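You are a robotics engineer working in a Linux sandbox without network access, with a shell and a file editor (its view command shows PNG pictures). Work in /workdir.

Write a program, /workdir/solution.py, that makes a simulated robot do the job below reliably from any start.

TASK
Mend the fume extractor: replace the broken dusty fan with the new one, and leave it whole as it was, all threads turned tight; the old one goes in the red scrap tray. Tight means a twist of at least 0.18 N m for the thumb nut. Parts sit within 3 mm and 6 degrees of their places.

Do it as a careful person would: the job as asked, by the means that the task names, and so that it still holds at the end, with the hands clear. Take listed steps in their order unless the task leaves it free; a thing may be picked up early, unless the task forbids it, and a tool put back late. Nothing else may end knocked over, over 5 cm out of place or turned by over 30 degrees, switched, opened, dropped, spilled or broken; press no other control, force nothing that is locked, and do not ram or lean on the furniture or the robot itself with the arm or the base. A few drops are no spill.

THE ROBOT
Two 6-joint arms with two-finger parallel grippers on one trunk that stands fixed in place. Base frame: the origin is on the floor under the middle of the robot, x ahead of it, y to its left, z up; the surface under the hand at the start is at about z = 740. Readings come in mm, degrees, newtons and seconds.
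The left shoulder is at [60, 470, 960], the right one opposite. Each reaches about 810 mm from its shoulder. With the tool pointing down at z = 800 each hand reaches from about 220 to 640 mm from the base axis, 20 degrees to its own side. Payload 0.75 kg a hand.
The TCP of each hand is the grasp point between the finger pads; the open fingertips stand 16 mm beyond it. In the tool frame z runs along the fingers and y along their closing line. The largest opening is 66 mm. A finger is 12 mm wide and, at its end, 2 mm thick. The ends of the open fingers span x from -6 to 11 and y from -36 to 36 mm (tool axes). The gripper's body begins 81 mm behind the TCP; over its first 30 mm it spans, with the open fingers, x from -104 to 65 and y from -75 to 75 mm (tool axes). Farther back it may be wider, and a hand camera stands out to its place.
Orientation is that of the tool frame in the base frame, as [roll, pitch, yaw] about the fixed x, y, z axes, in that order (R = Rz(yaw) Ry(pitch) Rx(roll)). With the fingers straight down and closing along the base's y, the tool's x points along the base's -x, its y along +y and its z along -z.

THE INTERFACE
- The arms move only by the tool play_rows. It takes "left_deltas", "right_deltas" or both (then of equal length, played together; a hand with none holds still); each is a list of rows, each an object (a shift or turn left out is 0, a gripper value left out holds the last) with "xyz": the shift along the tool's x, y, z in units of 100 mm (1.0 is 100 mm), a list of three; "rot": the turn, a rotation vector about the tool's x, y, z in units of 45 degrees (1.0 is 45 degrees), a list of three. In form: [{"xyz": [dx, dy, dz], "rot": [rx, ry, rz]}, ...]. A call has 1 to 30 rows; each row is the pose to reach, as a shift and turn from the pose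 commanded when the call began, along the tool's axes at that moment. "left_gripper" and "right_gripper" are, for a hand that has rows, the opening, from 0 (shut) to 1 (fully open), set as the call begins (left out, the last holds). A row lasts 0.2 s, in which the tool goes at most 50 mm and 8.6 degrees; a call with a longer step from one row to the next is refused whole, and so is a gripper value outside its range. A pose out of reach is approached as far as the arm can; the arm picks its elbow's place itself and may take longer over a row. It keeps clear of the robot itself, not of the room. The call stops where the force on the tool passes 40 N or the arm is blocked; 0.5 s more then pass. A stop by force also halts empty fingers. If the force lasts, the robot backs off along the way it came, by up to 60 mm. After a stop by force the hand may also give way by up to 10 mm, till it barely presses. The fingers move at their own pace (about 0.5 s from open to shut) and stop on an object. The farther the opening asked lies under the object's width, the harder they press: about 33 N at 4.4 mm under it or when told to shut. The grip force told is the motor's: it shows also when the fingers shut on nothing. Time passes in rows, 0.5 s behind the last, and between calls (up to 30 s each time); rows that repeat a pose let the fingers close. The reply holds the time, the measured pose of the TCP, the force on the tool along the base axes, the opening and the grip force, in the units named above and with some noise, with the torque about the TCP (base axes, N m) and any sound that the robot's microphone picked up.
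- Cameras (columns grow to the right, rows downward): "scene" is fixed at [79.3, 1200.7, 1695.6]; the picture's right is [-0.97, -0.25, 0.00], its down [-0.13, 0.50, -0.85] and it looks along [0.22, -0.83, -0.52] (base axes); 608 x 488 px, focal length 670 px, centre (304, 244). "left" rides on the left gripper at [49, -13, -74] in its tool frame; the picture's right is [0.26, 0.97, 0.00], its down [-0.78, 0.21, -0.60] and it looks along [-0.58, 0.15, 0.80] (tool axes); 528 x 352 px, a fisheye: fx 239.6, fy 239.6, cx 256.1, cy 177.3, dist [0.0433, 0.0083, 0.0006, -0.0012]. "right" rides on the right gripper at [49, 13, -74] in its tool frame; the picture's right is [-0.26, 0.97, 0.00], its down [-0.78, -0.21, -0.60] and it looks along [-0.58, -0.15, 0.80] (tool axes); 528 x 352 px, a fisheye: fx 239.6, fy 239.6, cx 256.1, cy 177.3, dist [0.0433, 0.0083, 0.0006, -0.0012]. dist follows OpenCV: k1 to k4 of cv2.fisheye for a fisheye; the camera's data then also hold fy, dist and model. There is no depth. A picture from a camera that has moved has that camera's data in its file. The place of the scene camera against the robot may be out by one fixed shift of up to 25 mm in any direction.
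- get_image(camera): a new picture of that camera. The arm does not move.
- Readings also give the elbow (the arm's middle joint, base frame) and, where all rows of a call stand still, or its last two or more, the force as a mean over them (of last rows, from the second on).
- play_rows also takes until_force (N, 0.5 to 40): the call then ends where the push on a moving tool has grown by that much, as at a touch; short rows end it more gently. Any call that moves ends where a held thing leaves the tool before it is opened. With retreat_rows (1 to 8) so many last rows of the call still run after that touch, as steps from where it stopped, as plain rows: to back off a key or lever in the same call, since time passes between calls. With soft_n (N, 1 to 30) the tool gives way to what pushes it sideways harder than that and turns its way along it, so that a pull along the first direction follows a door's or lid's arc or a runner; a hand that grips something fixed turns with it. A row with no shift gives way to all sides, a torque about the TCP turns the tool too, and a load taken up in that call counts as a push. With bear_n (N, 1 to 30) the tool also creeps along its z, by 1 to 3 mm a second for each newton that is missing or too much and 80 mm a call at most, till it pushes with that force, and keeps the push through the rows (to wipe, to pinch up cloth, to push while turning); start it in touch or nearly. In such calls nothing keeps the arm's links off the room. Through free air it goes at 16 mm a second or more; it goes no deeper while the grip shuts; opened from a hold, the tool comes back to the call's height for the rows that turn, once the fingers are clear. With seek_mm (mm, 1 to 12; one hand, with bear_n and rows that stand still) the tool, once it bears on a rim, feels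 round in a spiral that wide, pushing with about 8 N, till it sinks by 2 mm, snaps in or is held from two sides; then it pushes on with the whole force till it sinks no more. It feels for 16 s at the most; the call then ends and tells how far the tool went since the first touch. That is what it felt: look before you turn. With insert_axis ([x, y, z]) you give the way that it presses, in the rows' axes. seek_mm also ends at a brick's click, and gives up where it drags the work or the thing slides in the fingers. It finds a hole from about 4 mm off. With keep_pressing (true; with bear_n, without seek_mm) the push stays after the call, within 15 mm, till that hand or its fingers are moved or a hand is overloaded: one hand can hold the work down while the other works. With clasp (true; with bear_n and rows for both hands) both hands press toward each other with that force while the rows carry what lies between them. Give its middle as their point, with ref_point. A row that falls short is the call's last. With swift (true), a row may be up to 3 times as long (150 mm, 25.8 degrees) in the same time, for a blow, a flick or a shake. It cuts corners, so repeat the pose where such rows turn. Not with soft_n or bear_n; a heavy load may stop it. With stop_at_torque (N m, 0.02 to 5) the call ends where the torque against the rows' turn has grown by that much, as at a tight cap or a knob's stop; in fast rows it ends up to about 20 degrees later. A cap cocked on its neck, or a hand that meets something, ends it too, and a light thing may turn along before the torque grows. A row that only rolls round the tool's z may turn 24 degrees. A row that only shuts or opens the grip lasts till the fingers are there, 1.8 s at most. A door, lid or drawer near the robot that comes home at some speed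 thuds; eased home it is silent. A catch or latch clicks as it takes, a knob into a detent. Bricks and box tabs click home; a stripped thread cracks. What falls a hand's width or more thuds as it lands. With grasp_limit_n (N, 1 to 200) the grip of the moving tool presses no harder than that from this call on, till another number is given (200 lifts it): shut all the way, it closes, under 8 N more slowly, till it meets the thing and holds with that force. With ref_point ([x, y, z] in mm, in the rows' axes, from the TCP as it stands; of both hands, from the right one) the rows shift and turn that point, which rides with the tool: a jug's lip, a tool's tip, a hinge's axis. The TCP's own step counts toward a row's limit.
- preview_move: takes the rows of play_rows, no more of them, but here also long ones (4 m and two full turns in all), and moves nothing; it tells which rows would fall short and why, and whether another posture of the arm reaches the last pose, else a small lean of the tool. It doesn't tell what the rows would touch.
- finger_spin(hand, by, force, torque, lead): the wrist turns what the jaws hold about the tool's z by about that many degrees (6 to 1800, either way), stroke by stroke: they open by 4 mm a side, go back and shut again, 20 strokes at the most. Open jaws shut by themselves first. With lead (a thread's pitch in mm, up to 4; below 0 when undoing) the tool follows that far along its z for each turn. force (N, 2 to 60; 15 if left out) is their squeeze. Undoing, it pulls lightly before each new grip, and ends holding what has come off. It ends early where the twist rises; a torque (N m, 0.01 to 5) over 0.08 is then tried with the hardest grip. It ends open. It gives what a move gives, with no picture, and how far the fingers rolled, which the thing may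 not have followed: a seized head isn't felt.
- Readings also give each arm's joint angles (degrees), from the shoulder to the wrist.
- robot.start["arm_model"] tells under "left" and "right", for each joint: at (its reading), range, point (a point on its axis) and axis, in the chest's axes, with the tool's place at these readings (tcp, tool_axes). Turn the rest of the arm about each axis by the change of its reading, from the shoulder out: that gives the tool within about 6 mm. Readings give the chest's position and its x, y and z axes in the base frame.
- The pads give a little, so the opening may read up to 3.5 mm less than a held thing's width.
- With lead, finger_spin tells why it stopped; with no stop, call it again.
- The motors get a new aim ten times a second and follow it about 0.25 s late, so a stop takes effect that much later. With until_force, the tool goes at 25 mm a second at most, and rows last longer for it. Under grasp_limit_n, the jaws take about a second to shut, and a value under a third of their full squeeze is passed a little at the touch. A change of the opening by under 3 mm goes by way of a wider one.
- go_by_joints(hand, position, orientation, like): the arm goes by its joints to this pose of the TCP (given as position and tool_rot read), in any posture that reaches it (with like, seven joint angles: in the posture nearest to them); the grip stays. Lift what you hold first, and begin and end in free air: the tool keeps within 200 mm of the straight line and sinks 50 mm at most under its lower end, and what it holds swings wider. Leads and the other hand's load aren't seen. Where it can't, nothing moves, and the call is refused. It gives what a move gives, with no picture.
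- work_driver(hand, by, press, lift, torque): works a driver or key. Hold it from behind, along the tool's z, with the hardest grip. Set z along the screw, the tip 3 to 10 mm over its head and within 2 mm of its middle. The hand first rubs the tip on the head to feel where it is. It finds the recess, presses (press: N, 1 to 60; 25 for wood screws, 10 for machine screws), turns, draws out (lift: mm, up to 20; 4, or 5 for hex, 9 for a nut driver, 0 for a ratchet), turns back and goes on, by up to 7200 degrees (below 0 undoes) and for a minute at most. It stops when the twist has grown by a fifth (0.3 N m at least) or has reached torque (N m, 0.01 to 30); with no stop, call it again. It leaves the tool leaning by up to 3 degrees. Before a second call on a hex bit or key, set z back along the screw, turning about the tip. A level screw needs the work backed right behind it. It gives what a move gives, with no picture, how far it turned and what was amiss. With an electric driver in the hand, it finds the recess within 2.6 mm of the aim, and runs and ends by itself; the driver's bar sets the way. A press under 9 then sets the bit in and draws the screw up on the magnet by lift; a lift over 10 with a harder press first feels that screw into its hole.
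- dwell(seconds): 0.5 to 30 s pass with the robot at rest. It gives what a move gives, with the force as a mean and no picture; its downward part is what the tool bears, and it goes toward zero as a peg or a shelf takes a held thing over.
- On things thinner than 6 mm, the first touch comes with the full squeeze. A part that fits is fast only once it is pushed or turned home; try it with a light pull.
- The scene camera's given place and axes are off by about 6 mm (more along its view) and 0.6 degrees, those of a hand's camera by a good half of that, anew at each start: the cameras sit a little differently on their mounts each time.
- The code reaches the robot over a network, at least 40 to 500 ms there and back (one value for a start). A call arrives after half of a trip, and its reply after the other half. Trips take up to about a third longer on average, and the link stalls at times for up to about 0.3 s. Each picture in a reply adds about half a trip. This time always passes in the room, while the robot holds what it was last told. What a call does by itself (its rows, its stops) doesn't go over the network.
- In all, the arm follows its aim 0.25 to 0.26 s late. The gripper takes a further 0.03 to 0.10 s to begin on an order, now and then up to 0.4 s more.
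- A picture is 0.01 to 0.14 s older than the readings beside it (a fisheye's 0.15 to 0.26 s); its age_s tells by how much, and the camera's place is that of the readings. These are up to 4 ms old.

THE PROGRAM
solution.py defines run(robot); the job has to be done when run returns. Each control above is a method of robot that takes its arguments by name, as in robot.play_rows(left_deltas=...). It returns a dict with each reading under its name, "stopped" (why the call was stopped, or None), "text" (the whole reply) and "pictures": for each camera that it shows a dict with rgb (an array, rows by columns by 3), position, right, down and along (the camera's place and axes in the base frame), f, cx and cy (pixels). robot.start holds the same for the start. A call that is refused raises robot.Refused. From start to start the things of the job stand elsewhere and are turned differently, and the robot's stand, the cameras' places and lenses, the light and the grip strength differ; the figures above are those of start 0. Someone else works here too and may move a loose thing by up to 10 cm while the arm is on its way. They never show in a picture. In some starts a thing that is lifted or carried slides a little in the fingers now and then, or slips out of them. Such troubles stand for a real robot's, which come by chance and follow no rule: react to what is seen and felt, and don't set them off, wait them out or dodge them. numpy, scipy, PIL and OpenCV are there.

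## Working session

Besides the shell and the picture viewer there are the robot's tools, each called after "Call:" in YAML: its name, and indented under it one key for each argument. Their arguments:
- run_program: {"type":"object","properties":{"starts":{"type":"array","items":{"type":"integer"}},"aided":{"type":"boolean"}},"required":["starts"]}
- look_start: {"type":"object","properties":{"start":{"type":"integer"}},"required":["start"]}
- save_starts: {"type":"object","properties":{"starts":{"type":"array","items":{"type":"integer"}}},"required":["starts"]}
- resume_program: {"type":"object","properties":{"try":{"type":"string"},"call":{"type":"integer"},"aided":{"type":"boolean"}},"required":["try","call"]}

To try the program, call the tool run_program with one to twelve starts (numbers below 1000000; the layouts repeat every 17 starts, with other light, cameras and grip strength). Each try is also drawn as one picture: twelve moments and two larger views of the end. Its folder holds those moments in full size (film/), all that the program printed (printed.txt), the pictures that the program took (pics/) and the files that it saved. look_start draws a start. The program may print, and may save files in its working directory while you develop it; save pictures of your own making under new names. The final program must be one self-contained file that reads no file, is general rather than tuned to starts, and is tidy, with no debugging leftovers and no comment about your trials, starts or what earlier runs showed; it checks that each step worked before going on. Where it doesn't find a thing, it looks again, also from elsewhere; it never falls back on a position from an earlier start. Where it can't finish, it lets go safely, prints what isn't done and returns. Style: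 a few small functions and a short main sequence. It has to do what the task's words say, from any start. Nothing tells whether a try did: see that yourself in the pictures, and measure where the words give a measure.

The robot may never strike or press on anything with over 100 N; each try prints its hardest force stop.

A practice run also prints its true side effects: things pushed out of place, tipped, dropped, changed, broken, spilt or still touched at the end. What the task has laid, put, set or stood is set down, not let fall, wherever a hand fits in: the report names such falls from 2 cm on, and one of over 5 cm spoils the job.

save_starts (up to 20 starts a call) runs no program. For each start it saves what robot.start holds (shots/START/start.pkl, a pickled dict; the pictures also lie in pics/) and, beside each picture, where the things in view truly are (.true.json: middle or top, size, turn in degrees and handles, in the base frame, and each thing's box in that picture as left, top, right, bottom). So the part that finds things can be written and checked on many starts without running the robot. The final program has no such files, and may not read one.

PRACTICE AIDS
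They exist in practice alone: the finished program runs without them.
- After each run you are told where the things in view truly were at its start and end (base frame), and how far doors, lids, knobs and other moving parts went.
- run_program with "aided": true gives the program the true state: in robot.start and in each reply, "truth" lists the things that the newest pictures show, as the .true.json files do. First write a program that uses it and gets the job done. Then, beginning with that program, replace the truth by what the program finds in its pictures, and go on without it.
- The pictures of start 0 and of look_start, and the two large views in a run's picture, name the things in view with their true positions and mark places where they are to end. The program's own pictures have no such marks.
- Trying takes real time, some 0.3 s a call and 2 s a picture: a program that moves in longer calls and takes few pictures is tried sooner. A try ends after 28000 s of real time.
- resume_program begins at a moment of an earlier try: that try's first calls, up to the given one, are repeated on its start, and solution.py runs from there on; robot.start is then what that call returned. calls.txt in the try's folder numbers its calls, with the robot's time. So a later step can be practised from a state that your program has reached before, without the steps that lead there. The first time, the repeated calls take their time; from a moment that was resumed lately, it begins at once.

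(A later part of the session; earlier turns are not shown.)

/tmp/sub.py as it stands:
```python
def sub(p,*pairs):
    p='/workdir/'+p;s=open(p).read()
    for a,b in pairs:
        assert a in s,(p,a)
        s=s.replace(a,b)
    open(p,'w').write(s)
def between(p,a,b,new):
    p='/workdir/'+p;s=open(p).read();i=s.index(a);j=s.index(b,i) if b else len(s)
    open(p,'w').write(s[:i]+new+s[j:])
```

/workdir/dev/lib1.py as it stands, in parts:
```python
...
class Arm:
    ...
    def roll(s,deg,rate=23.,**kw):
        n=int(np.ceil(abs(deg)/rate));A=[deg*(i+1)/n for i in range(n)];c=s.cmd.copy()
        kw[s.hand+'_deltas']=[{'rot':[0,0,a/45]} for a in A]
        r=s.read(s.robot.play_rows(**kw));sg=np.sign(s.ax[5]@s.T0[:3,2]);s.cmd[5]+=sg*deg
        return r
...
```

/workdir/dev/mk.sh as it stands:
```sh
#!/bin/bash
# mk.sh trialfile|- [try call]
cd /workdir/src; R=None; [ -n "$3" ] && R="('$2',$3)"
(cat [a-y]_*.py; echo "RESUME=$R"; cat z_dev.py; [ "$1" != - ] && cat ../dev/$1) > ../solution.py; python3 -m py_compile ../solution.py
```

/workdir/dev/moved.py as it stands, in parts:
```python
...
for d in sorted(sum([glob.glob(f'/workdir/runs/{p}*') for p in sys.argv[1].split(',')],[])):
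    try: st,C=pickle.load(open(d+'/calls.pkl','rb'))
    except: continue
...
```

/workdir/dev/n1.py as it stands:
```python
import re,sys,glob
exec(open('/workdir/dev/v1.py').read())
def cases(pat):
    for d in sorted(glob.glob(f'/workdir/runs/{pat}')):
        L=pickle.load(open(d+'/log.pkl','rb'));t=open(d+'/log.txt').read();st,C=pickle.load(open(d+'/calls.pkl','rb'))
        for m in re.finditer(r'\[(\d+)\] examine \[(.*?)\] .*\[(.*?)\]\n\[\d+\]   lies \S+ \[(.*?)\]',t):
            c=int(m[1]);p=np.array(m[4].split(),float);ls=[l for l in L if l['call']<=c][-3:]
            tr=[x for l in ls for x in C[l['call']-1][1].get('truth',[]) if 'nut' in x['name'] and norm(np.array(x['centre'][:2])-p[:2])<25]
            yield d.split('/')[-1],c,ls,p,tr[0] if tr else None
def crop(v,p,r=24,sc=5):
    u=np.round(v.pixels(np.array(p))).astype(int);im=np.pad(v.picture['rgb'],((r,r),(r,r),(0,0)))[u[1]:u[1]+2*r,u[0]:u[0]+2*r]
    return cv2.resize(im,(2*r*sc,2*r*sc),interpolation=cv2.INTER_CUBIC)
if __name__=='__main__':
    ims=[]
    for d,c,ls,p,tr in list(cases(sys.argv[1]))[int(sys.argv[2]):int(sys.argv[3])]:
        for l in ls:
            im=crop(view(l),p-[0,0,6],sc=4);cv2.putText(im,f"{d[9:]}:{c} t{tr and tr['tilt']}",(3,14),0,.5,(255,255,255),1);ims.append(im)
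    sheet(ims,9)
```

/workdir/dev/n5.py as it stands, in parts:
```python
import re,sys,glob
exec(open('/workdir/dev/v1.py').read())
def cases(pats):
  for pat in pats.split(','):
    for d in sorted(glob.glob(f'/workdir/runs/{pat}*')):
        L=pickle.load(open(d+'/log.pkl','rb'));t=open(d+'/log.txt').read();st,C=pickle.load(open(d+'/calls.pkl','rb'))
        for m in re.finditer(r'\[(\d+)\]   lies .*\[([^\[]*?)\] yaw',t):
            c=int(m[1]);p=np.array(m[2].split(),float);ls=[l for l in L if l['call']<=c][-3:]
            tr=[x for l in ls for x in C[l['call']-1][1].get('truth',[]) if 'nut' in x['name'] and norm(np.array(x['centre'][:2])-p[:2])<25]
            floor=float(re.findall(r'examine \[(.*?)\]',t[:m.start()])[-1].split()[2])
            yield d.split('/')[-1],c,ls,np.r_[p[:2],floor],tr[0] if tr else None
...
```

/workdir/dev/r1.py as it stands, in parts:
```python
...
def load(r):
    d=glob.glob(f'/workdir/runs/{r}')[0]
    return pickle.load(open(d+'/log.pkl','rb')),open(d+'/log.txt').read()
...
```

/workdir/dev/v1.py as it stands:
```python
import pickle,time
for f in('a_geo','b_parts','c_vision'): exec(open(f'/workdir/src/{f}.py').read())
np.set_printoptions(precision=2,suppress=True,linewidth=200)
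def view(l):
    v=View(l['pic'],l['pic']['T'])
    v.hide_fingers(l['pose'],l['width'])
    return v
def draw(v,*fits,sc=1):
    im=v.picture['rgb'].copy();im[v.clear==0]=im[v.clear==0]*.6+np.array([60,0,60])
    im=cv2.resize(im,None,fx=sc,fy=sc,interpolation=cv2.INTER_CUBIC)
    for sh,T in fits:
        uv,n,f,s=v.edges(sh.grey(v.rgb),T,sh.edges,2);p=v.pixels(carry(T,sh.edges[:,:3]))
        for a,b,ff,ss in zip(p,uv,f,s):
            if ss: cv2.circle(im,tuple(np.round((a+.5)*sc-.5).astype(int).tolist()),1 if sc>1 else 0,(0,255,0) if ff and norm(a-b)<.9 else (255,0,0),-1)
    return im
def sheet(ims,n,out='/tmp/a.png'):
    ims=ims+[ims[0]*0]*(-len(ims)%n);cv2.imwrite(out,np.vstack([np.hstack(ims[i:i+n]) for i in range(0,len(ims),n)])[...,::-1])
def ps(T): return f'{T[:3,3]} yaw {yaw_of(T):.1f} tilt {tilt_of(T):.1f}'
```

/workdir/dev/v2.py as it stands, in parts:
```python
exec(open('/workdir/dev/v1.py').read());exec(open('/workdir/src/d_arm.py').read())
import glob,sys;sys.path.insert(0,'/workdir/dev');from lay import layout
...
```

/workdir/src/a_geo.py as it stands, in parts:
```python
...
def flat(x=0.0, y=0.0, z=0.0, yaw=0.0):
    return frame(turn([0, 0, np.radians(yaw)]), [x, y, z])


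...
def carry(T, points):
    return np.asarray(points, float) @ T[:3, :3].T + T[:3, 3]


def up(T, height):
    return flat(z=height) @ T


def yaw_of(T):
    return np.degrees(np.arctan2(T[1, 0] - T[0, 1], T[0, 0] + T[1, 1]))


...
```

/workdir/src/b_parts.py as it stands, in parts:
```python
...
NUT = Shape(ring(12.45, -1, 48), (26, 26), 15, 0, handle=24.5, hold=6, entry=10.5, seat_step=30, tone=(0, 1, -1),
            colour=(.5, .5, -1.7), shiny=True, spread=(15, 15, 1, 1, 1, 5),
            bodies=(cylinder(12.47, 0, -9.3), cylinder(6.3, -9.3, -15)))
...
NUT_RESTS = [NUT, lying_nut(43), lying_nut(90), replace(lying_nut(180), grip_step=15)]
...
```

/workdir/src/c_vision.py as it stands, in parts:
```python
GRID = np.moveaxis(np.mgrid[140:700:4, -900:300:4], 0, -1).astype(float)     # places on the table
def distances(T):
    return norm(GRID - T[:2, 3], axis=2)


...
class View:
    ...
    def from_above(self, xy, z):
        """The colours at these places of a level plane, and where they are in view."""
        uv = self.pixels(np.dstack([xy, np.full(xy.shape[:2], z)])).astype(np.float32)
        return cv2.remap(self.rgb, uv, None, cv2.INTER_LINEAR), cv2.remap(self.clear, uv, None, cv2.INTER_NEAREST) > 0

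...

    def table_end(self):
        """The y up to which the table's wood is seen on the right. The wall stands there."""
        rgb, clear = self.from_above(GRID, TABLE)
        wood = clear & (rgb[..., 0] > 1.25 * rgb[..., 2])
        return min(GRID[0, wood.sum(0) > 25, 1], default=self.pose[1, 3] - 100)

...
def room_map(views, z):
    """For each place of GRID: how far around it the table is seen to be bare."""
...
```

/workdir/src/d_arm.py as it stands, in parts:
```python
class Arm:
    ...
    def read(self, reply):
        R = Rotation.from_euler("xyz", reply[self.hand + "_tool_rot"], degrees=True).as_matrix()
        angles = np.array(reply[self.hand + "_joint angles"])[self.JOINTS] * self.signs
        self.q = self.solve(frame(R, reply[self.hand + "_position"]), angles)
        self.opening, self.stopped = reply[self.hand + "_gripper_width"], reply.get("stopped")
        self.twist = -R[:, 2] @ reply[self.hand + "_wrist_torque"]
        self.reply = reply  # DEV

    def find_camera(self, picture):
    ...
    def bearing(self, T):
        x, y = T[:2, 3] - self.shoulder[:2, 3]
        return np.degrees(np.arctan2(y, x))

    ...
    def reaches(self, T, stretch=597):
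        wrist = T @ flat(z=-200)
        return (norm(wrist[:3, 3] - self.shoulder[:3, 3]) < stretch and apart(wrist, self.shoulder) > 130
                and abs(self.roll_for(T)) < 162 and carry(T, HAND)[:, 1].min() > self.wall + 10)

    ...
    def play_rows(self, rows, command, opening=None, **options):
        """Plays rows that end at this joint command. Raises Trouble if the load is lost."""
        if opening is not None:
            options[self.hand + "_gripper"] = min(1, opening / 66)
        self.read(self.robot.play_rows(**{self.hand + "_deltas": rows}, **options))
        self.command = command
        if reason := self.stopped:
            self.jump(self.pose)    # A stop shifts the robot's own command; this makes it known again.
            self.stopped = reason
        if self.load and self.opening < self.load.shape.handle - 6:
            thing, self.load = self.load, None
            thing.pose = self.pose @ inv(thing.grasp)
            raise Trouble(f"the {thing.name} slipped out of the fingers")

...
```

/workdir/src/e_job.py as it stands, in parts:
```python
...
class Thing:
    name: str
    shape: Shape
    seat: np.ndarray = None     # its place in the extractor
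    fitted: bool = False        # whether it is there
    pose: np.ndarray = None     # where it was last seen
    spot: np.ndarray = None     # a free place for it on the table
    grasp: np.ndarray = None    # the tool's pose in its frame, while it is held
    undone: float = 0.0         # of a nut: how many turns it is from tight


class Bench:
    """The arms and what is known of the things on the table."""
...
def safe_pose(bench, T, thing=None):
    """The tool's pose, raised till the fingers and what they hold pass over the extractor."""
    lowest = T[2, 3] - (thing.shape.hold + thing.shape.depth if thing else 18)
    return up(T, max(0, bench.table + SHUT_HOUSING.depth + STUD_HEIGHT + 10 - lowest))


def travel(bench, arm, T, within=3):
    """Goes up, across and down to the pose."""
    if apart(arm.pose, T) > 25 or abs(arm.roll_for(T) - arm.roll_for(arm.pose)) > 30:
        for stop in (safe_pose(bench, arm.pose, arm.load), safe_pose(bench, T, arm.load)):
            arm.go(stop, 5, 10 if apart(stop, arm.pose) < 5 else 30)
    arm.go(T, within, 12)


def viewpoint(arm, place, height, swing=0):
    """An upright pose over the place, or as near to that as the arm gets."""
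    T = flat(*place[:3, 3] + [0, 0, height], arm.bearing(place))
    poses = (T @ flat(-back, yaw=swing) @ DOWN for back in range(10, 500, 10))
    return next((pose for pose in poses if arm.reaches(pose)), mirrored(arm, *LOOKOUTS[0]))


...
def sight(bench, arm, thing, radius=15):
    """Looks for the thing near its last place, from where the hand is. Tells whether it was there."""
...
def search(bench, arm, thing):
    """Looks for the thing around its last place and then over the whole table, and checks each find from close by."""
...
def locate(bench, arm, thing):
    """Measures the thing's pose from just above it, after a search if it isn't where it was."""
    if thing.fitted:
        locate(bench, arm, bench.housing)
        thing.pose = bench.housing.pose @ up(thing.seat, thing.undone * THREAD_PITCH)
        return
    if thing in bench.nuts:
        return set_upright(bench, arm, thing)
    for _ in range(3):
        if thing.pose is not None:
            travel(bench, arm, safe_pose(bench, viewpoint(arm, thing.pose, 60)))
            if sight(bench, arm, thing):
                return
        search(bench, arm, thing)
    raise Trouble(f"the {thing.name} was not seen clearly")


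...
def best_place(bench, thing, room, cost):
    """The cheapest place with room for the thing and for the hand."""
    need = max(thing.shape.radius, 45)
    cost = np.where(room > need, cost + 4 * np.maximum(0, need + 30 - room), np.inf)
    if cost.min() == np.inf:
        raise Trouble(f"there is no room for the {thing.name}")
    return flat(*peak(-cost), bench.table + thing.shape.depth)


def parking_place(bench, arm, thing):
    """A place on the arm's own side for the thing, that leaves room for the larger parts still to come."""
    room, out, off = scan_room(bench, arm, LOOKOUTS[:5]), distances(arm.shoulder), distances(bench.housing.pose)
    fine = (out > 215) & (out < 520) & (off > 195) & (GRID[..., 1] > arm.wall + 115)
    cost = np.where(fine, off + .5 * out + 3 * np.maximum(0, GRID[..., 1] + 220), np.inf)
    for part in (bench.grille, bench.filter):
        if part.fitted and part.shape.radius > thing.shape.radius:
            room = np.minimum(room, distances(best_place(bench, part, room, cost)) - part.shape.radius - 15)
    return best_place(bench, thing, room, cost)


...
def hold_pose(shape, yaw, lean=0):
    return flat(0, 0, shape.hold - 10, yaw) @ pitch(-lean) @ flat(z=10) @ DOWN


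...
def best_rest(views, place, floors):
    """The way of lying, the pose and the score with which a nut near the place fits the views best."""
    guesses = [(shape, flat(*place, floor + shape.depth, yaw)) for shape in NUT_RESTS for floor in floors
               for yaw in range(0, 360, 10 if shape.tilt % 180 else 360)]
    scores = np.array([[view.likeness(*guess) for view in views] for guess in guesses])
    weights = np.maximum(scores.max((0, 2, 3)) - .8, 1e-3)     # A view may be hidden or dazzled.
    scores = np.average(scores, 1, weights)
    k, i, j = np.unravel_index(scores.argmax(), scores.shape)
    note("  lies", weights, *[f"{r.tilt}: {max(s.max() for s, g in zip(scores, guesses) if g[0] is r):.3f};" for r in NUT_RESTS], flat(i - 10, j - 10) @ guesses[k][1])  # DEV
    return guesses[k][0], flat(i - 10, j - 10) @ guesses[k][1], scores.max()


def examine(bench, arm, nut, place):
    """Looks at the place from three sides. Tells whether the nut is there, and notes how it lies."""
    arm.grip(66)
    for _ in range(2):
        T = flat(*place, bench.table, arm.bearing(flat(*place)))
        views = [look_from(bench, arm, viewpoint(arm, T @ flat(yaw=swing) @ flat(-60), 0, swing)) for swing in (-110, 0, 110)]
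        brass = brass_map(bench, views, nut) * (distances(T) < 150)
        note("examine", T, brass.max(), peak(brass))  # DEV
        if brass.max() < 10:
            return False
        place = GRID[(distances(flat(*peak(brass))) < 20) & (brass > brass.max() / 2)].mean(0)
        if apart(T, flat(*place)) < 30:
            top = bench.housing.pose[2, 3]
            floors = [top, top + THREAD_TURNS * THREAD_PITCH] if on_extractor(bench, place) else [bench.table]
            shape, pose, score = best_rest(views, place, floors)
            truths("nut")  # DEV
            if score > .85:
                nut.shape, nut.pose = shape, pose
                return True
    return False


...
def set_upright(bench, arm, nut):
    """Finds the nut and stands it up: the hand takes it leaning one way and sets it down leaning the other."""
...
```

View /workdir/runs/025_start16/film.png

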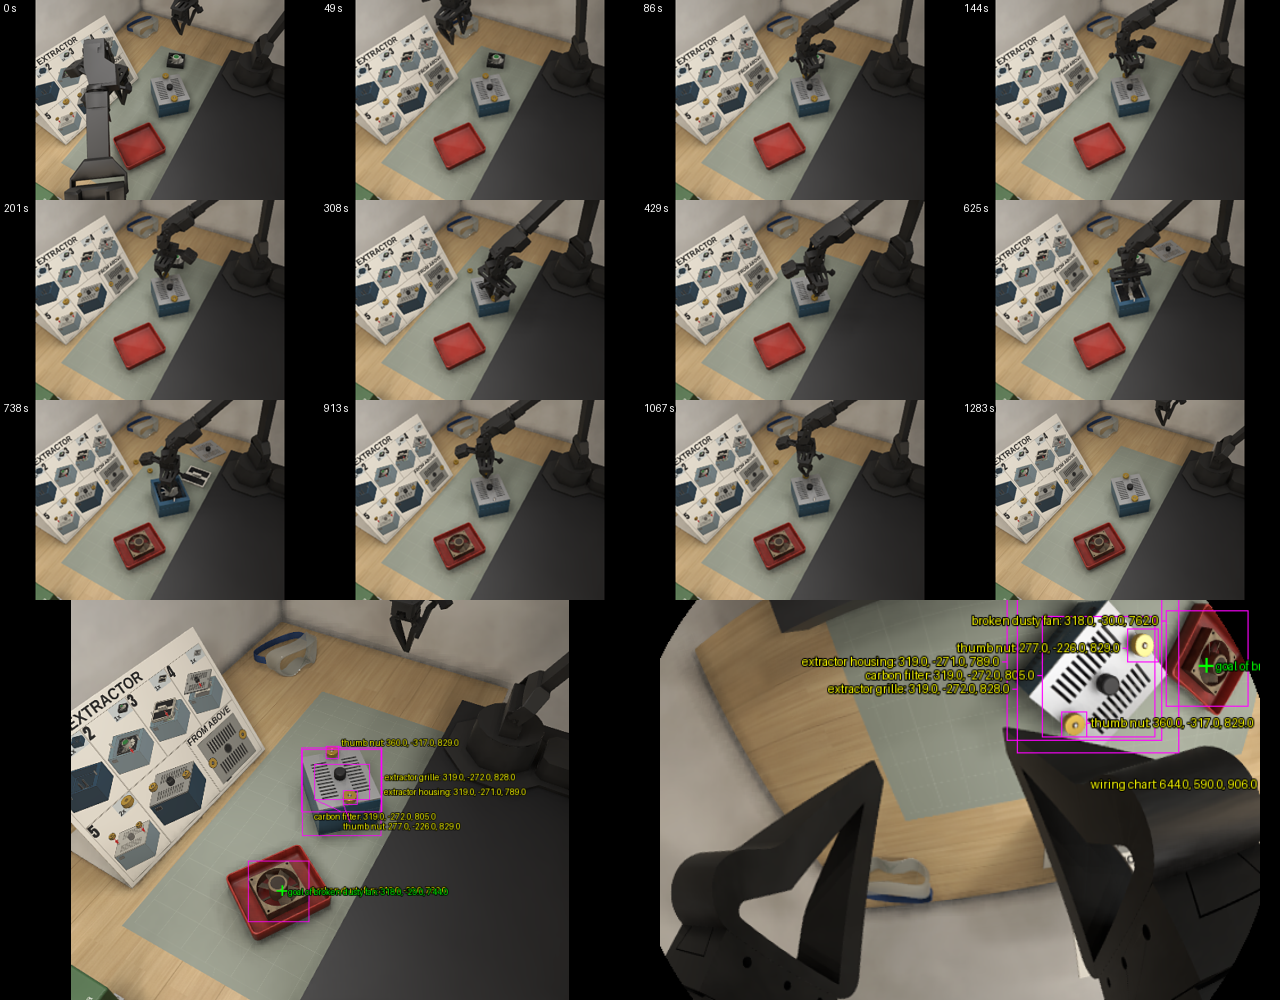

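```bash
cd /workdir; cat > dev/p1.py <<'E'
import sys,glob,re
exec(open('/workdir/dev/v1.py').read())
def note(*a):pass
for f in('d_arm','e_job'): exec(open(f'/workdir/src/{f}.py').read())
class R:
    Refused=Exception
runs={}
for d in sorted(glob.glob('/workdir/runs/01[789]*')+glob.glob('/workdir/runs/02[0125]*')):
    if 'park thumb' in open(d+'/log.txt').read(): runs[int(d.split('start')[1])%17]=d
def setup(d):
    r=R();r.start,C=pickle.load(open(d+'/calls.pkl','rb'));L=pickle.load(open(d+'/log.pkl','rb'));t=open(d+'/log.txt').read()
    c=int(re.search(r'\[(\d+)\] park thumb',t)[1]);V=[view(l) for l in L if l['call']<=c][-5:]
    b=Bench(r);b.right.wall=view(L[0]).table_end()
    tr={}
    for n,x in [('s',r.start)]+C[:c]:
        for q in x.get('truth',[]): tr.setdefault(q['name'],q)
    m=re.findall(r'see extractor \[(.*?)\] (\S+)',t[:t.index('park thumb')])[-1];b.housing.pose=flat(*map(float,m[0].split()),float(m[1]))
    return b,room_map(V,740),tr
try: S=pickle.load(open('/tmp/p1.pkl','rb'))
except:
    S={}
    for k,d in sorted(runs.items()):
        b,room,tr=setup(d);S[k]=(d,b.right.wall,b.housing.pose,room,tr)
    pickle.dump(S,open('/tmp/p1.pkl','wb'))
r=R();r.start,_=pickle.load(open(runs[3]+'/calls.pkl','rb'));b0=Bench(r)
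import copy
def board(t):
    F=flat(*t['centre'][:2],740,t['yaw']+90)
    return carry(F,[(-96+192*h/265,y,h) for h in range(0,266,10) for y in range(-210,211,10)])
ims=[]
for k,(d,wall,H,room0,tr) in S.items():
    b=copy.deepcopy(b0);arm=b.right;arm.wall=wall;b.housing.pose=H;room=room0*(GRID[...,1]>wall);s=''
    def scan_room(*a): return room
    im=np.uint8(np.clip(room0*2,0,255))[...,None].repeat(3,2).copy()
    P=board(tr['leaflet']) if 'leaflet' in tr else None
    for th in (*b.nuts,b.grille,b.filter):
        try: T=parking_place(b,arm,th)
        except Trouble as e: s+=f' NOROOM {th.name}';continue
        th.fitted=False;rm=room[distances(T)<1][0]
        room=np.minimum(room,distances(T)-(35 if th in b.nuts else th.shape.radius-5))
        tool=flat(*T[:3,3],arm.bearing(T))@hold_pose(th.shape,0)
        gap=999
        if P is not None:
            q=carry(inv(tool),P);gap=norm(q-np.clip(q,[-104,-75,-200],[65,75,-81]),axis=1).min()
        s+=f' | {T[0,3]:.0f} {T[1,3]:.0f} r{rm:.0f} g{gap:.0f}'
        cv2.circle(im,(int((T[1,3]+900)/4),int((T[0,3]-140)/4)),int(th.shape.radius/4),(255,200,0),1)
    if P is not None:
        for p in P[:43]: cv2.circle(im,(int((p[1]+900)/4),int((p[0]-140)/4)),0,(255,0,0),1)
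    cv2.circle(im,(int((H[1,3]+900)/4),int((H[0,3]-140)/4)),20,(0,100,255),1)
    im=cv2.resize(im[::-1,::-1][:,60:],None,fx=1.6,fy=1.6).copy();cv2.putText(im,str(k),(5,20),0,.7,(0,255,0),2);ims.append(im)
    print(k,wall,H[:2,3].round(),tr.get('leaflet',{}).get('centre'),s)
sheet(ims,4)
E
python3 dev/p1.py
```

```text
Traceback (most recent call last):
  File "/workdir/dev/p1.py", line 19, in <module>
    try: S=pickle.load(open('/tmp/p1.pkl','rb'))
                       ~~~~^^^^^^^^^^^^^^^^^^^^
FileNotFoundError: [Errno 2] No such file or directory: '/tmp/p1.pkl'

During handling of the above exception, another exception occurred:

Traceback (most recent call last):
  File "/workdir/dev/p1.py", line 23, in <module>
    b,room,tr=setup(d);S[k]=(d,b.right.wall,b.housing.pose,room,tr)
              ~~~~~^^^
  File "/workdir/dev/p1.py", line 17, in setup
    m=re.findall(r'see extractor \[(.*?)\] (\S+)',t[:t.index('park thumb')])[-1];b.housing.pose=flat(*map(float,m[0].split()),float(m[1]))
      ~~~~~~~~~~~~~~~~~~~~~~~~~~~~~~~~~~~~~~~~~~~~~~~~~~~~~~~~~~~~~~~~~~~~~~^^^^
IndexError: list index out of range
```

View /tmp/a.png

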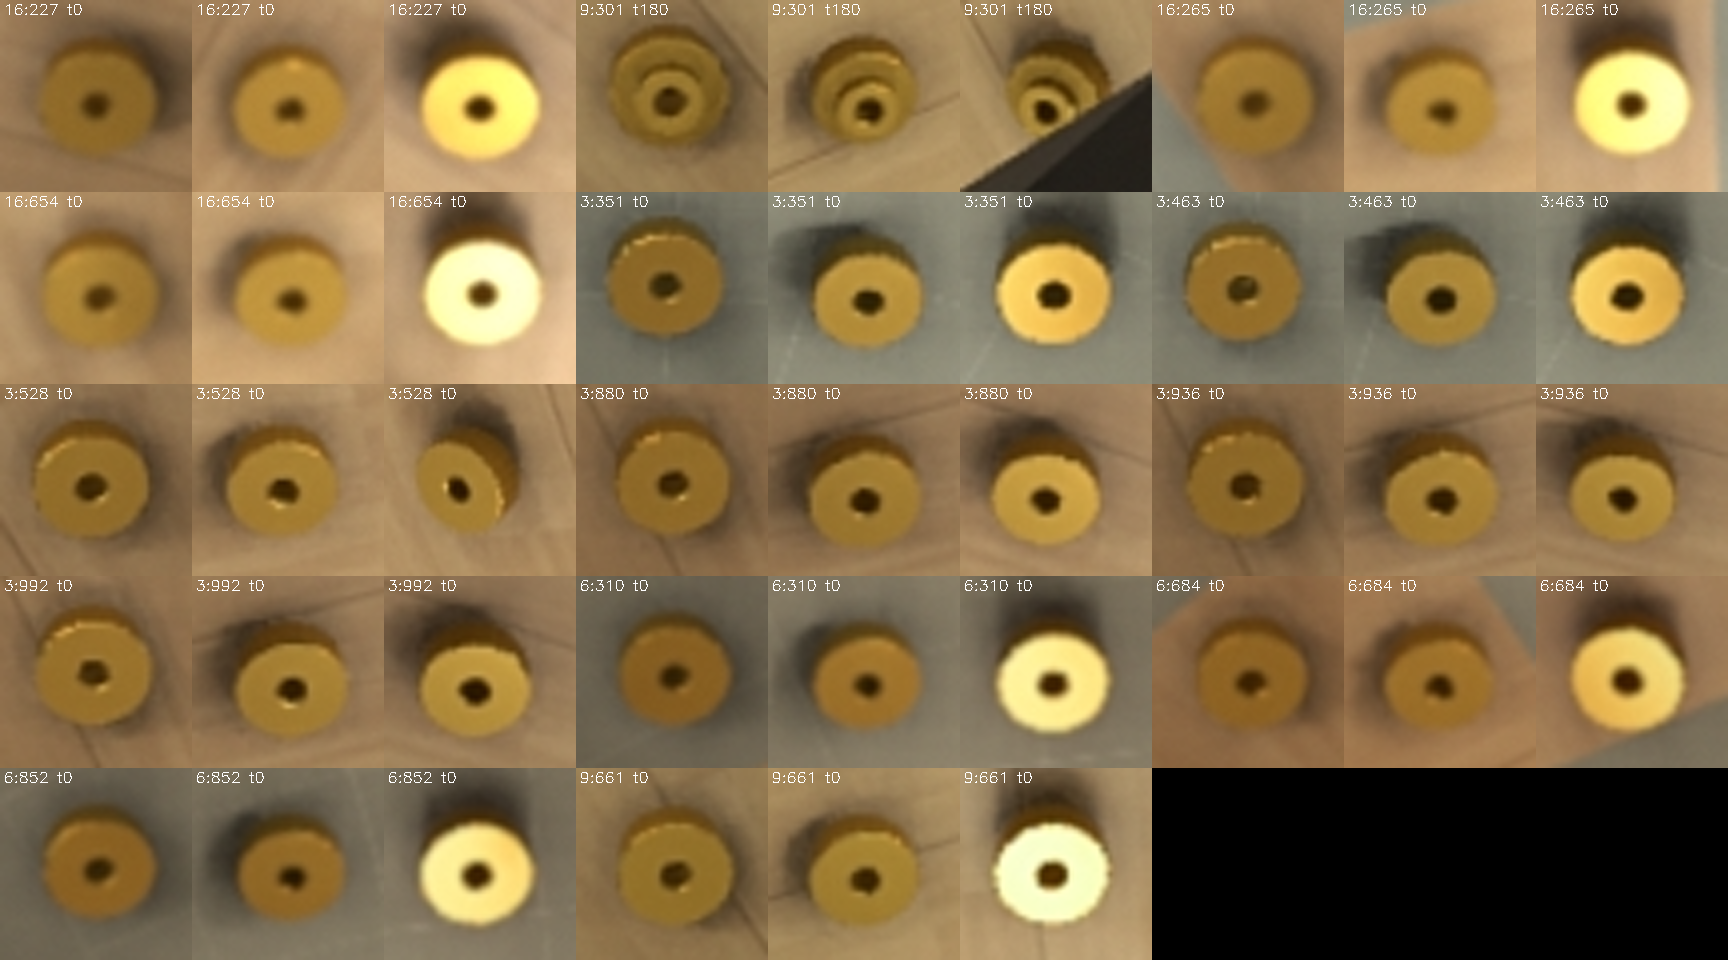

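```bash
cd /workdir; sed -i "s/glob.glob('\/workdir\/runs\/01\[789\]\*')+//" dev/p1.py; python3 dev/p1.py
```

```text
Traceback (most recent call last):
  File "/workdir/dev/p1.py", line 19, in <module>
    try: S=pickle.load(open('/tmp/p1.pkl','rb'))
                       ~~~~^^^^^^^^^^^^^^^^^^^^
FileNotFoundError: [Errno 2] No such file or directory: '/tmp/p1.pkl'

During handling of the above exception, another exception occurred:

Traceback (most recent call last):
  File "/workdir/dev/p1.py", line 23, in <module>
    b,room,tr=setup(d);S[k]=(d,b.right.wall,b.housing.pose,room,tr)
              ~~~~~^^^
  File "/workdir/dev/p1.py", line 17, in setup
    m=re.findall(r'see extractor \[(.*?)\] (\S+)',t[:t.index('park thumb')])[-1];b.housing.pose=flat(*map(float,m[0].split()),float(m[1]))
      ~~~~~~~~~~~~~~~~~~~~~~~~~~~~~~~~~~~~~~~~~~~~~~~~~~~~~~~~~~~~~~~~~~~~~~^^^^
IndexError: list index out of range
```

```bash
cd /workdir; python3 - <<'E'
exec(open('/tmp/sub.py').read())
sub('dev/p1.py',("""m=re.findall(r'see extractor \\[(.*?)\\] (\\S+)',t[:t.index('park thumb')])[-1];b.housing.pose=flat(*map(float,m[0].split()),float(m[1]))""",
"""h=[q for n,x in C[:c] for q in x.get('truth',[]) if 'housing' in q['name']][-1];b.housing.pose=flat(*h['centre'][:2],821.5,h['yaw'])"""))
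E
python3 dev/p1.py
```

```text
1 -704.0 [ 323. -176.] [643.0, -118.0, 873.0]  | 496 -268 r52 g2 | 248 -588 r65 g321 | 308 -424 r124 g182 | 460 -544 r104 g166
2 -848.0 [ 529. -256.] [795.0, -171.0, 873.0]  | 336 -536 r76 g268 | 408 -620 r76 g283 | 544 -492 r124 g92 | 336 -224 r80 g252
3 -608.0 [293. -78.] [713.0, 46.0, 873.0]  | 276 -480 r106 g357 | 392 -464 r82 g275 | 308 -300 r125 g255 | 476 -220 r97 g101
4 -656.0 [354. -84.] [675.0, 59.0, 873.0]  | 276 -484 r93 g361 | 384 -464 r74 g280 | 284 -300 r101 g271 | 512 -216 r86 g78
5 -764.0 [ 439. -120.] [705.0, -178.0, 873.0]  | 540 -288 r57 g9 | 492 -388 r63 g57 | 332 -464 r124 g192 | 276 -228 r74 g233
6 -688.0 [ 296. -220.] [600.0, -263.0, 873.0]  | 468 -572 r98 g50 | 568 -572 r62 g26 | 404 -400 r99 g61 | 284 -560 r104 g164
7 -812.0 [ 456. -153.] [711.0, -241.0, 873.0]  | 500 -344 r76 g47 | 276 -436 r56 g238 | 312 -600 r124 g237 | 284 -292 r93 g227
8 -800.0 [ 324. -240.] [651.0, -72.0, 873.0]  | 520 -252 r53 g2 | 252 -664 r78 g429 | 308 -488 r124 g230 | 484 -556 r100 g222
9 -676.0 [391. -60.] [716.0, -21.0, 873.0]  | 448 -412 r67 g149 | 472 -520 r76 g244 | 332 -276 r124 g187 | 312 -468 r104 g277
10 -748.0 [ 426. -147.] [746.0, -284.0, 873.0]  | 548 -300 r74 g45 | 472 -572 r76 g117 | 316 -356 r112 g236 | 308 -548 r104 g253
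11 -760.0 [ 396. -158.] [729.0, -126.0, 873.0]  | 256 -296 r47 g264 | 284 -508 r76 g276 | 472 -480 r123 g125 | 512 -316 r76 g60
12 -756.0 [ 404. -115.] [731.0, -117.0, 873.0]  | 284 -508 r76 g301 | 352 -596 r76 g311 | 308 -324 r100 g244 | 432 -472 r104 g174
13 -748.0 [ 365. -138.] [779.0, -6.0, 873.0]  | 520 -260 r75 g126 | 568 -520 r76 g248 | 384 -548 r123 g358 | 356 -336 r93 g285
14 -728.0 [ 433. -147.] [700.0, -110.0, 873.0]  | 552 -304 r76 g28 | 504 -456 r76 g95 | 316 -508 r124 g256 | 276 -292 r88 g245
15 -776.0 [ 456. -225.] [690.0, -277.0, 873.0]  | 308 -352 r56 g190 | 516 -464 r70 g39 | 376 -600 r124 g161 | 340 -68 r85 g177
16 -836.0 [ 319. -270.] [623.0, -130.0, 873.0]  | 476 -388 r63 g3 | 548 -496 r76 g81 | 300 -664 r124 g331 | 276 -464 r76 g175
```

View /tmp/a.png

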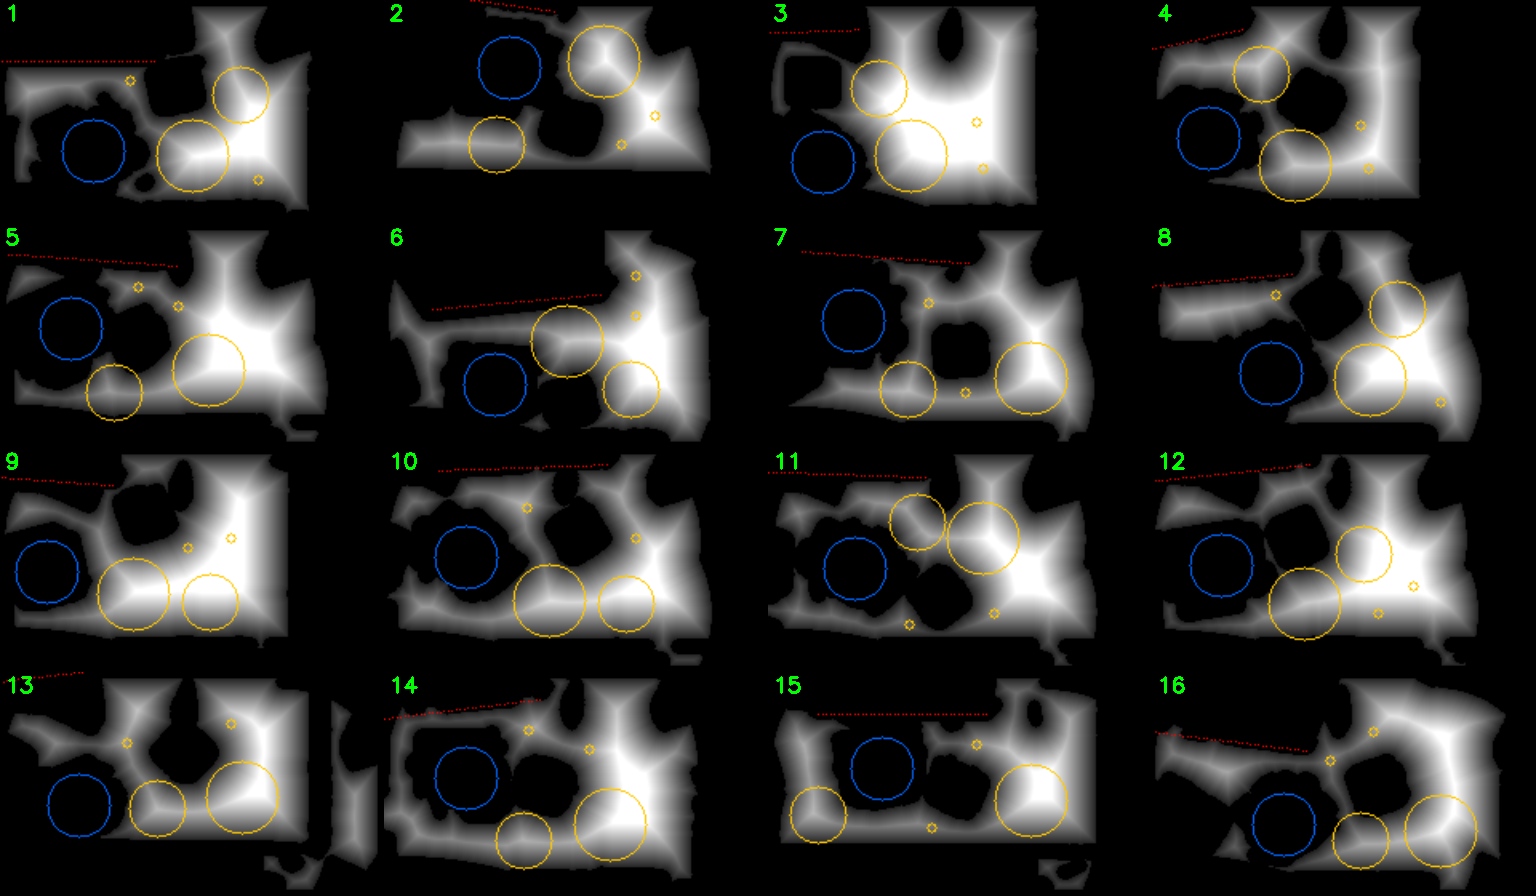

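```bash
cd /workdir; python3 - <<'E'
exec(open('/tmp/sub.py').read())
sub('src/e_job.py',("""    cost = np.where(fine, off + .5 * out + 3 * np.maximum(0, GRID[..., 1] + 220), np.inf)
""","""    ahead = np.roll(room, -15, axis=0)      # The gripper's body stands out to the front.
    cost = np.where(fine, off + .5 * out + 3 * np.maximum(0, GRID[..., 1] + 220) + 4 * np.maximum(0, 50 - ahead), np.inf)
"""))
E
python3 dev/p1.py
```

```text
1 -704.0 [ 323. -176.] [643.0, -118.0, 873.0]  | 248 -588 r65 g321 | 340 -588 r57 g263 | 308 -424 r124 g182 | 472 -544 r104 g164
2 -848.0 [ 529. -256.] [795.0, -171.0, 873.0]  | 320 -296 r61 g251 | 308 -212 r50 g278 | 544 -492 r124 g92 | 360 -572 r105 g275
3 -608.0 [293. -78.] [713.0, 46.0, 873.0]  | 276 -480 r106 g357 | 392 -464 r82 g275 | 308 -300 r125 g255 | 476 -220 r97 g101
4 -656.0 [354. -84.] [675.0, 59.0, 873.0]  | 500 -220 r76 g84 | 452 -488 r76 g279 | 284 -296 r100 g268 | 288 -488 r103 g359
5 -764.0 [ 439. -120.] [705.0, -178.0, 873.0]  | 516 -460 r77 g41 | 508 -348 r46 g34 | 332 -464 r124 g192 | 276 -228 r74 g233
6 -688.0 [ 296. -220.] [600.0, -263.0, 873.0]  | 508 -572 r74 g39 | 464 -504 r46 g16 | 320 -572 r122 g139 | 396 -396 r92 g69
7 -812.0 [ 456. -153.] [711.0, -241.0, 873.0]  | 500 -344 r76 g47 | 508 -476 r76 g50 | 312 -600 r124 g237 | 284 -292 r93 g227
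8 -800.0 [ 324. -240.] [651.0, -72.0, 873.0]  | 252 -664 r78 g429 | 372 -660 r85 g361 | 308 -488 r124 g230 | 484 -556 r100 g222
9 -676.0 [391. -60.] [716.0, -21.0, 873.0]  | 468 -440 r76 g160 | 464 -552 r77 g284 | 332 -276 r124 g187 | 312 -468 r104 g277
10 -748.0 [ 426. -147.] [746.0, -284.0, 873.0]  | 548 -300 r74 g45 | 472 -572 r76 g117 | 316 -356 r112 g236 | 308 -548 r104 g253
11 -760.0 [ 396. -158.] [729.0, -126.0, 873.0]  | 284 -508 r76 g276 | 336 -604 r74 g315 | 472 -480 r123 g125 | 516 -312 r76 g56
12 -756.0 [ 404. -115.] [731.0, -117.0, 873.0]  | 276 -276 r68 g265 | 284 -616 r78 g382 | 336 -440 r124 g250 | 516 -508 r104 g142
13 -748.0 [ 365. -138.] [779.0, -6.0, 873.0]  | 520 -260 r75 g126 | 568 -520 r76 g248 | 384 -548 r123 g358 | 352 -336 r92 g288
14 -728.0 [ 433. -147.] [700.0, -110.0, 873.0]  | 544 -308 r70 g35 | 496 -464 r78 g105 | 316 -508 r124 g256 | 276 -284 r86 g244
15 -776.0 [ 456. -225.] [690.0, -277.0, 873.0]  | 300 -344 r48 g196 | 484 -488 r48 g62 | 376 -604 r123 g163 | 340 -68 r85 g177
16 -836.0 [ 319. -270.] [623.0, -130.0, 873.0]  | 548 -496 r76 g81 | 476 -388 r63 g3 | 300 -664 r124 g331 | 276 -464 r76 g175
```

```bash
cd /workdir; sed -i 's/4 \* np.maximum(0, 50 - ahead)/4 * np.maximum(0, 70 - ahead)/' src/e_job.py; python3 dev/p1.py
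```

```text
1 -704.0 [ 323. -176.] [643.0, -118.0, 873.0]  | 248 -588 r65 g321 | 340 -588 r57 g263 | 304 -424 r123 g185 | 468 -540 r100 g160
2 -848.0 [ 529. -256.] [795.0, -171.0, 873.0]  | 320 -296 r61 g251 | 304 -216 r47 g281 | 544 -492 r124 g92 | 356 -584 r104 g288
3 -608.0 [293. -78.] [713.0, 46.0, 873.0]  | 276 -480 r106 g357 | 392 -464 r82 g275 | 308 -300 r125 g255 | 492 -248 r103 g102
4 -656.0 [354. -84.] [675.0, 59.0, 873.0]  | 500 -220 r76 g84 | 488 -480 r74 g261 | 304 -468 r122 g331 | 272 -276 r82 g268
5 -764.0 [ 439. -120.] [705.0, -178.0, 873.0]  | 516 -480 r93 g44 | 272 -640 r75 g344 | 332 -464 r124 g192 | 276 -228 r74 g233
6 -688.0 [ 296. -220.] [600.0, -263.0, 873.0]  | 508 -572 r74 g39 | 468 -500 r47 g14 | 324 -572 r123 g136 | 380 -396 r76 g82
7 -812.0 [ 456. -153.] [711.0, -241.0, 873.0]  | 496 -344 r73 g50 | 500 -500 r78 g54 | 312 -600 r124 g237 | 276 -304 r88 g233
8 -800.0 [ 324. -240.] [651.0, -72.0, 873.0]  | 252 -664 r78 g429 | 372 -660 r85 g361 | 308 -488 r124 g230 | 480 -548 r94 g213
9 -676.0 [391. -60.] [716.0, -21.0, 873.0]  | 476 -468 r102 g184 | 568 -528 r75 g235 | 332 -276 r124 g187 | 312 -468 r104 g277
10 -748.0 [ 426. -147.] [746.0, -284.0, 873.0]  | 532 -312 r55 g58 | 468 -568 r72 g119 | 312 -348 r108 g239 | 308 -540 r102 g254
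11 -760.0 [ 396. -158.] [729.0, -126.0, 873.0]  | 524 -308 r74 g44 | 384 -644 r109 g330 | 472 -480 r123 g125 | 296 -556 r88 g300
12 -756.0 [ 404. -115.] [731.0, -117.0, 873.0]  | 264 -292 r56 g278 | 284 -616 r78 g382 | 336 -440 r124 g250 | 516 -508 r104 g142
13 -748.0 [ 365. -138.] [779.0, -6.0, 873.0]  | 520 -260 r75 g126 | 568 -520 r76 g248 | 384 -548 r123 g358 | 344 -332 r84 g292
14 -728.0 [ 433. -147.] [700.0, -110.0, 873.0]  | 500 -488 r99 g121 | 544 -308 r70 g35 | 316 -508 r124 g256 | 276 -284 r86 g244
15 -776.0 [ 456. -225.] [690.0, -277.0, 873.0]  | 300 -344 r48 g196 | 484 -488 r48 g62 | 376 -604 r123 g163 | 340 -68 r85 g177
16 -836.0 [ 319. -270.] [623.0, -130.0, 873.0]  | 548 -496 r76 g81 | 480 -628 r74 g229 | 300 -664 r124 g331 | 276 -464 r76 g175
```

```bash
cd /workdir; python3 - <<'E'
exec(open('/tmp/sub.py').read())
sub('src/d_arm.py',
("return (norm(wrist[:3, 3] - self.shoulder[:3, 3]) < stretch and","return (190 < norm(wrist[:3, 3] - self.shoulder[:3, 3]) < stretch and"),
("""reply.get("stopped")
""","""reply.get("stopped")
        if "out of reach" in reply.get("text", ""):
            self.stopped = "the pose is out of reach"
"""),
("thing.pose = self.pose @ inv(thing.grasp)","thing.pose, thing.lost = self.pose @ inv(thing.grasp), True"))
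sub('src/c_vision.py',("""    def table_end(self):""",'''    def unevenness(self, T):
        """How much the tone varies round the hole of a nut that lies flat. Upside down, its boss shows there."""
        around = np.moveaxis(np.mgrid[-20:21, -20:21], 0, -1)
        shade = np.log(self.from_above(T[:2, 3] + around, T[2, 3])[0][..., 0] + 8)
        dark = cv2.blur(cv2.morphologyEx(shade, cv2.MORPH_BLACKHAT, np.ones((9, 9))), (3, 3)) * (norm(around, axis=2) < 10)
        from_hole = norm(around - around.reshape(-1, 2)[dark.argmax()], axis=2)
        return shade[(from_hole > 5) & (from_hole < 10)].std()

    def table_end(self):'''))
sub('src/e_job.py',
("""    spot: np.ndarray = None ""","""    lost: bool = False          # whether it has fallen or been missed since
    spot: np.ndarray = None """),
("for back in range(10, 500, 10))","for back in sorted(range(-100, 500, 10), key=lambda b: abs(b - 10)))"),
("""    if thing in bench.nuts:
        return set_upright(bench, arm, thing)
    for _ in range(3):
        if thing.pose is not None:
            travel(bench, arm, safe_pose(bench, viewpoint(arm, thing.pose, 60)))
            if sight(bench, arm, thing):
                return
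        search(bench, arm, thing)
""","""    for _ in range(3):
        if thing.lost:
            (set_upright if thing in bench.nuts else search)(bench, arm, thing)
        travel(bench, arm, safe_pose(bench, viewpoint(arm, thing.pose, 60)))
        thing.lost = not sight(bench, arm, thing)
        if not thing.lost:
            return
"""),
("""    cost = np.where(room > need, cost + 4 * np.maximum(0, need + 30 - room), np.inf)
""","""    cost = np.where(room > .8 * need, cost + 4 * np.maximum(0, need + 30 - room) + 40 * np.maximum(0, need - room), np.inf)
"""),
("""    return guesses[k][0], flat(i - 10, j - 10) @ guesses[k][1], scores.max()
""","""    shape, pose = guesses[k][0], flat(i - 10, j - 10) @ guesses[k][1]
    if not shape.tilt % 180:
        top = up(pose, NUT.depth - shape.depth)
        shape = NUT_RESTS[-1] if np.median([view.unevenness(top) for view in views]) > .055 else NUT
        note("  uneven", np.array([view.unevenness(top) for view in views]))  # DEV
        pose = up(top, shape.depth - NUT.depth)
    return shape, pose, scores.max()
"""))
E
cat > dev/n7.py <<'E'
exec(open('/workdir/dev/n1.py').read().split("if __name__")[0]);old=cases
exec(open('/workdir/dev/n5.py').read().split("if __name__")[0])
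def note(*a):
    if a[0]=='  lies': print('     ',*a[1:-1],end='')
    if a[0]=='  uneven': print(a[1],end='')
for f in('d_arm','e_job'): exec(open(f'/workdir/src/{f}.py').read())
al=[(d,c,ls,np.r_[p[:2],740],tr) for d,c,ls,p,tr in old('023*') if not tr or tr['tilt']]+list(cases(sys.argv[1]))
for d,c,ls,p,tr in al:
    sh,T,s=best_rest([view(l) for l in ls],p[:2],[p[2]])
    print(' =>',d,c,'true',tr and tr['tilt'],'found',sh.tilt,round(yaw_of(T)))
E
python3 dev/n7.py 024,025_start6; python3 dev/p1.py | grep -c NOROOM
```

```text
      [0.21 0.2  0.2 ] 0.0: 0.937; 43: 1.004; 90: 0.984; 180: 0.956; => 023_start16 284 true 44 found 43 10
      [0.   0.21 0.21] 0.0: 0.977; 43: 1.006; 90: 0.954; 180: 0.978; => 023_start16 322 true 44 found 43 10
      [0.21 0.21 0.19] 0.0: 1.003; 43: 0.965; 90: 0.903; 180: 0.987;[0.02 0.01 0.  ] => 024_start16 227 true 0 found 0.0 0
      [0.16 0.17 0.15] 0.0: 0.957; 43: 0.909; 90: 0.855; 180: 0.941;[0.01 0.03 0.02] => 024_start9 239 true 0 found 0.0 0
      [0.21 0.2  0.14] 0.0: 0.902; 43: 0.871; 90: 0.817; 180: 0.982;[0.08 0.1  0.3 ] => 024_start9 301 true 180 found 180 0
      [0.22 0.22 0.23] 0.0: 0.959; 43: 0.913; 90: 0.853; 180: 1.025;[0.1  0.18 0.18] => 024_start9 340 true None found 180 0
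      [0.21 0.16 0.18] 0.0: 0.885; 43: 0.917; 90: 0.984; 180: 0.867; => 024_start9 371 true 90 found 90 110
      [0.2  0.15 0.19] 0.0: 0.892; 43: 0.918; 90: 0.983; 180: 0.871; => 024_start9 397 true 90 found 90 -70
      [0.23 0.23 0.24] 0.0: 1.034; 43: 0.989; 90: 0.923; 180: 1.011;[0.01 0.02 0.03] => 024_start9 422 true 0 found 0.0 0
      [0.2  0.2  0.21] 0.0: 0.949; 43: 0.915; 90: 0.858; 180: 0.983;[0.01 0.02 0.02] => 025_start6 270 true 0 found 0.0 0
      [0.21 0.22 0.11] 0.0: 0.981; 43: 0.937; 90: 0.882; 180: 0.980;[0.01 0.02 0.01] => 025_start6 310 true 0 found 0.0 0
      [0.19 0.2  0.2 ] 0.0: 0.973; 43: 0.931; 90: 0.888; 180: 0.982;[0.02 0.02 0.02] => 025_start6 579 true 0 found 0.0 0
      [0.18 0.09 0.07] 0.0: 0.841; 43: 0.872; 90: 0.885; 180: 0.857; => 025_start6 618 true 90 found 90 60
      [0.18 0.13 0.15] 0.0: 0.871; 43: 0.902; 90: 0.947; 180: 0.876; => 025_start6 658 true 90 found 90 70
      [0.19 0.19 0.12] 0.0: 0.965; 43: 0.925; 90: 0.853; 180: 0.956;[0.01 0.02 0.02] => 025_start6 684 true 0 found 0.0 0
      [0.2  0.2  0.21] 0.0: 0.955; 43: 0.918; 90: 0.861; 180: 0.984;[0.01 0.02 0.01] => 025_start6 811 true 0 found 0.0 0
      [0.22 0.22 0.13] 0.0: 0.992; 43: 0.950; 90: 0.896; 180: 0.981;[0.01 0.02 0.01] => 025_start6 852 true 0 found 0.0 0
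0
```

```bash
cd /workdir; sed -i 's/if score > .85:/if score > .8:/' src/e_job.py; cp -r src /tmp/src_026; dev/mk.sh -
```

```text
(no output)
```

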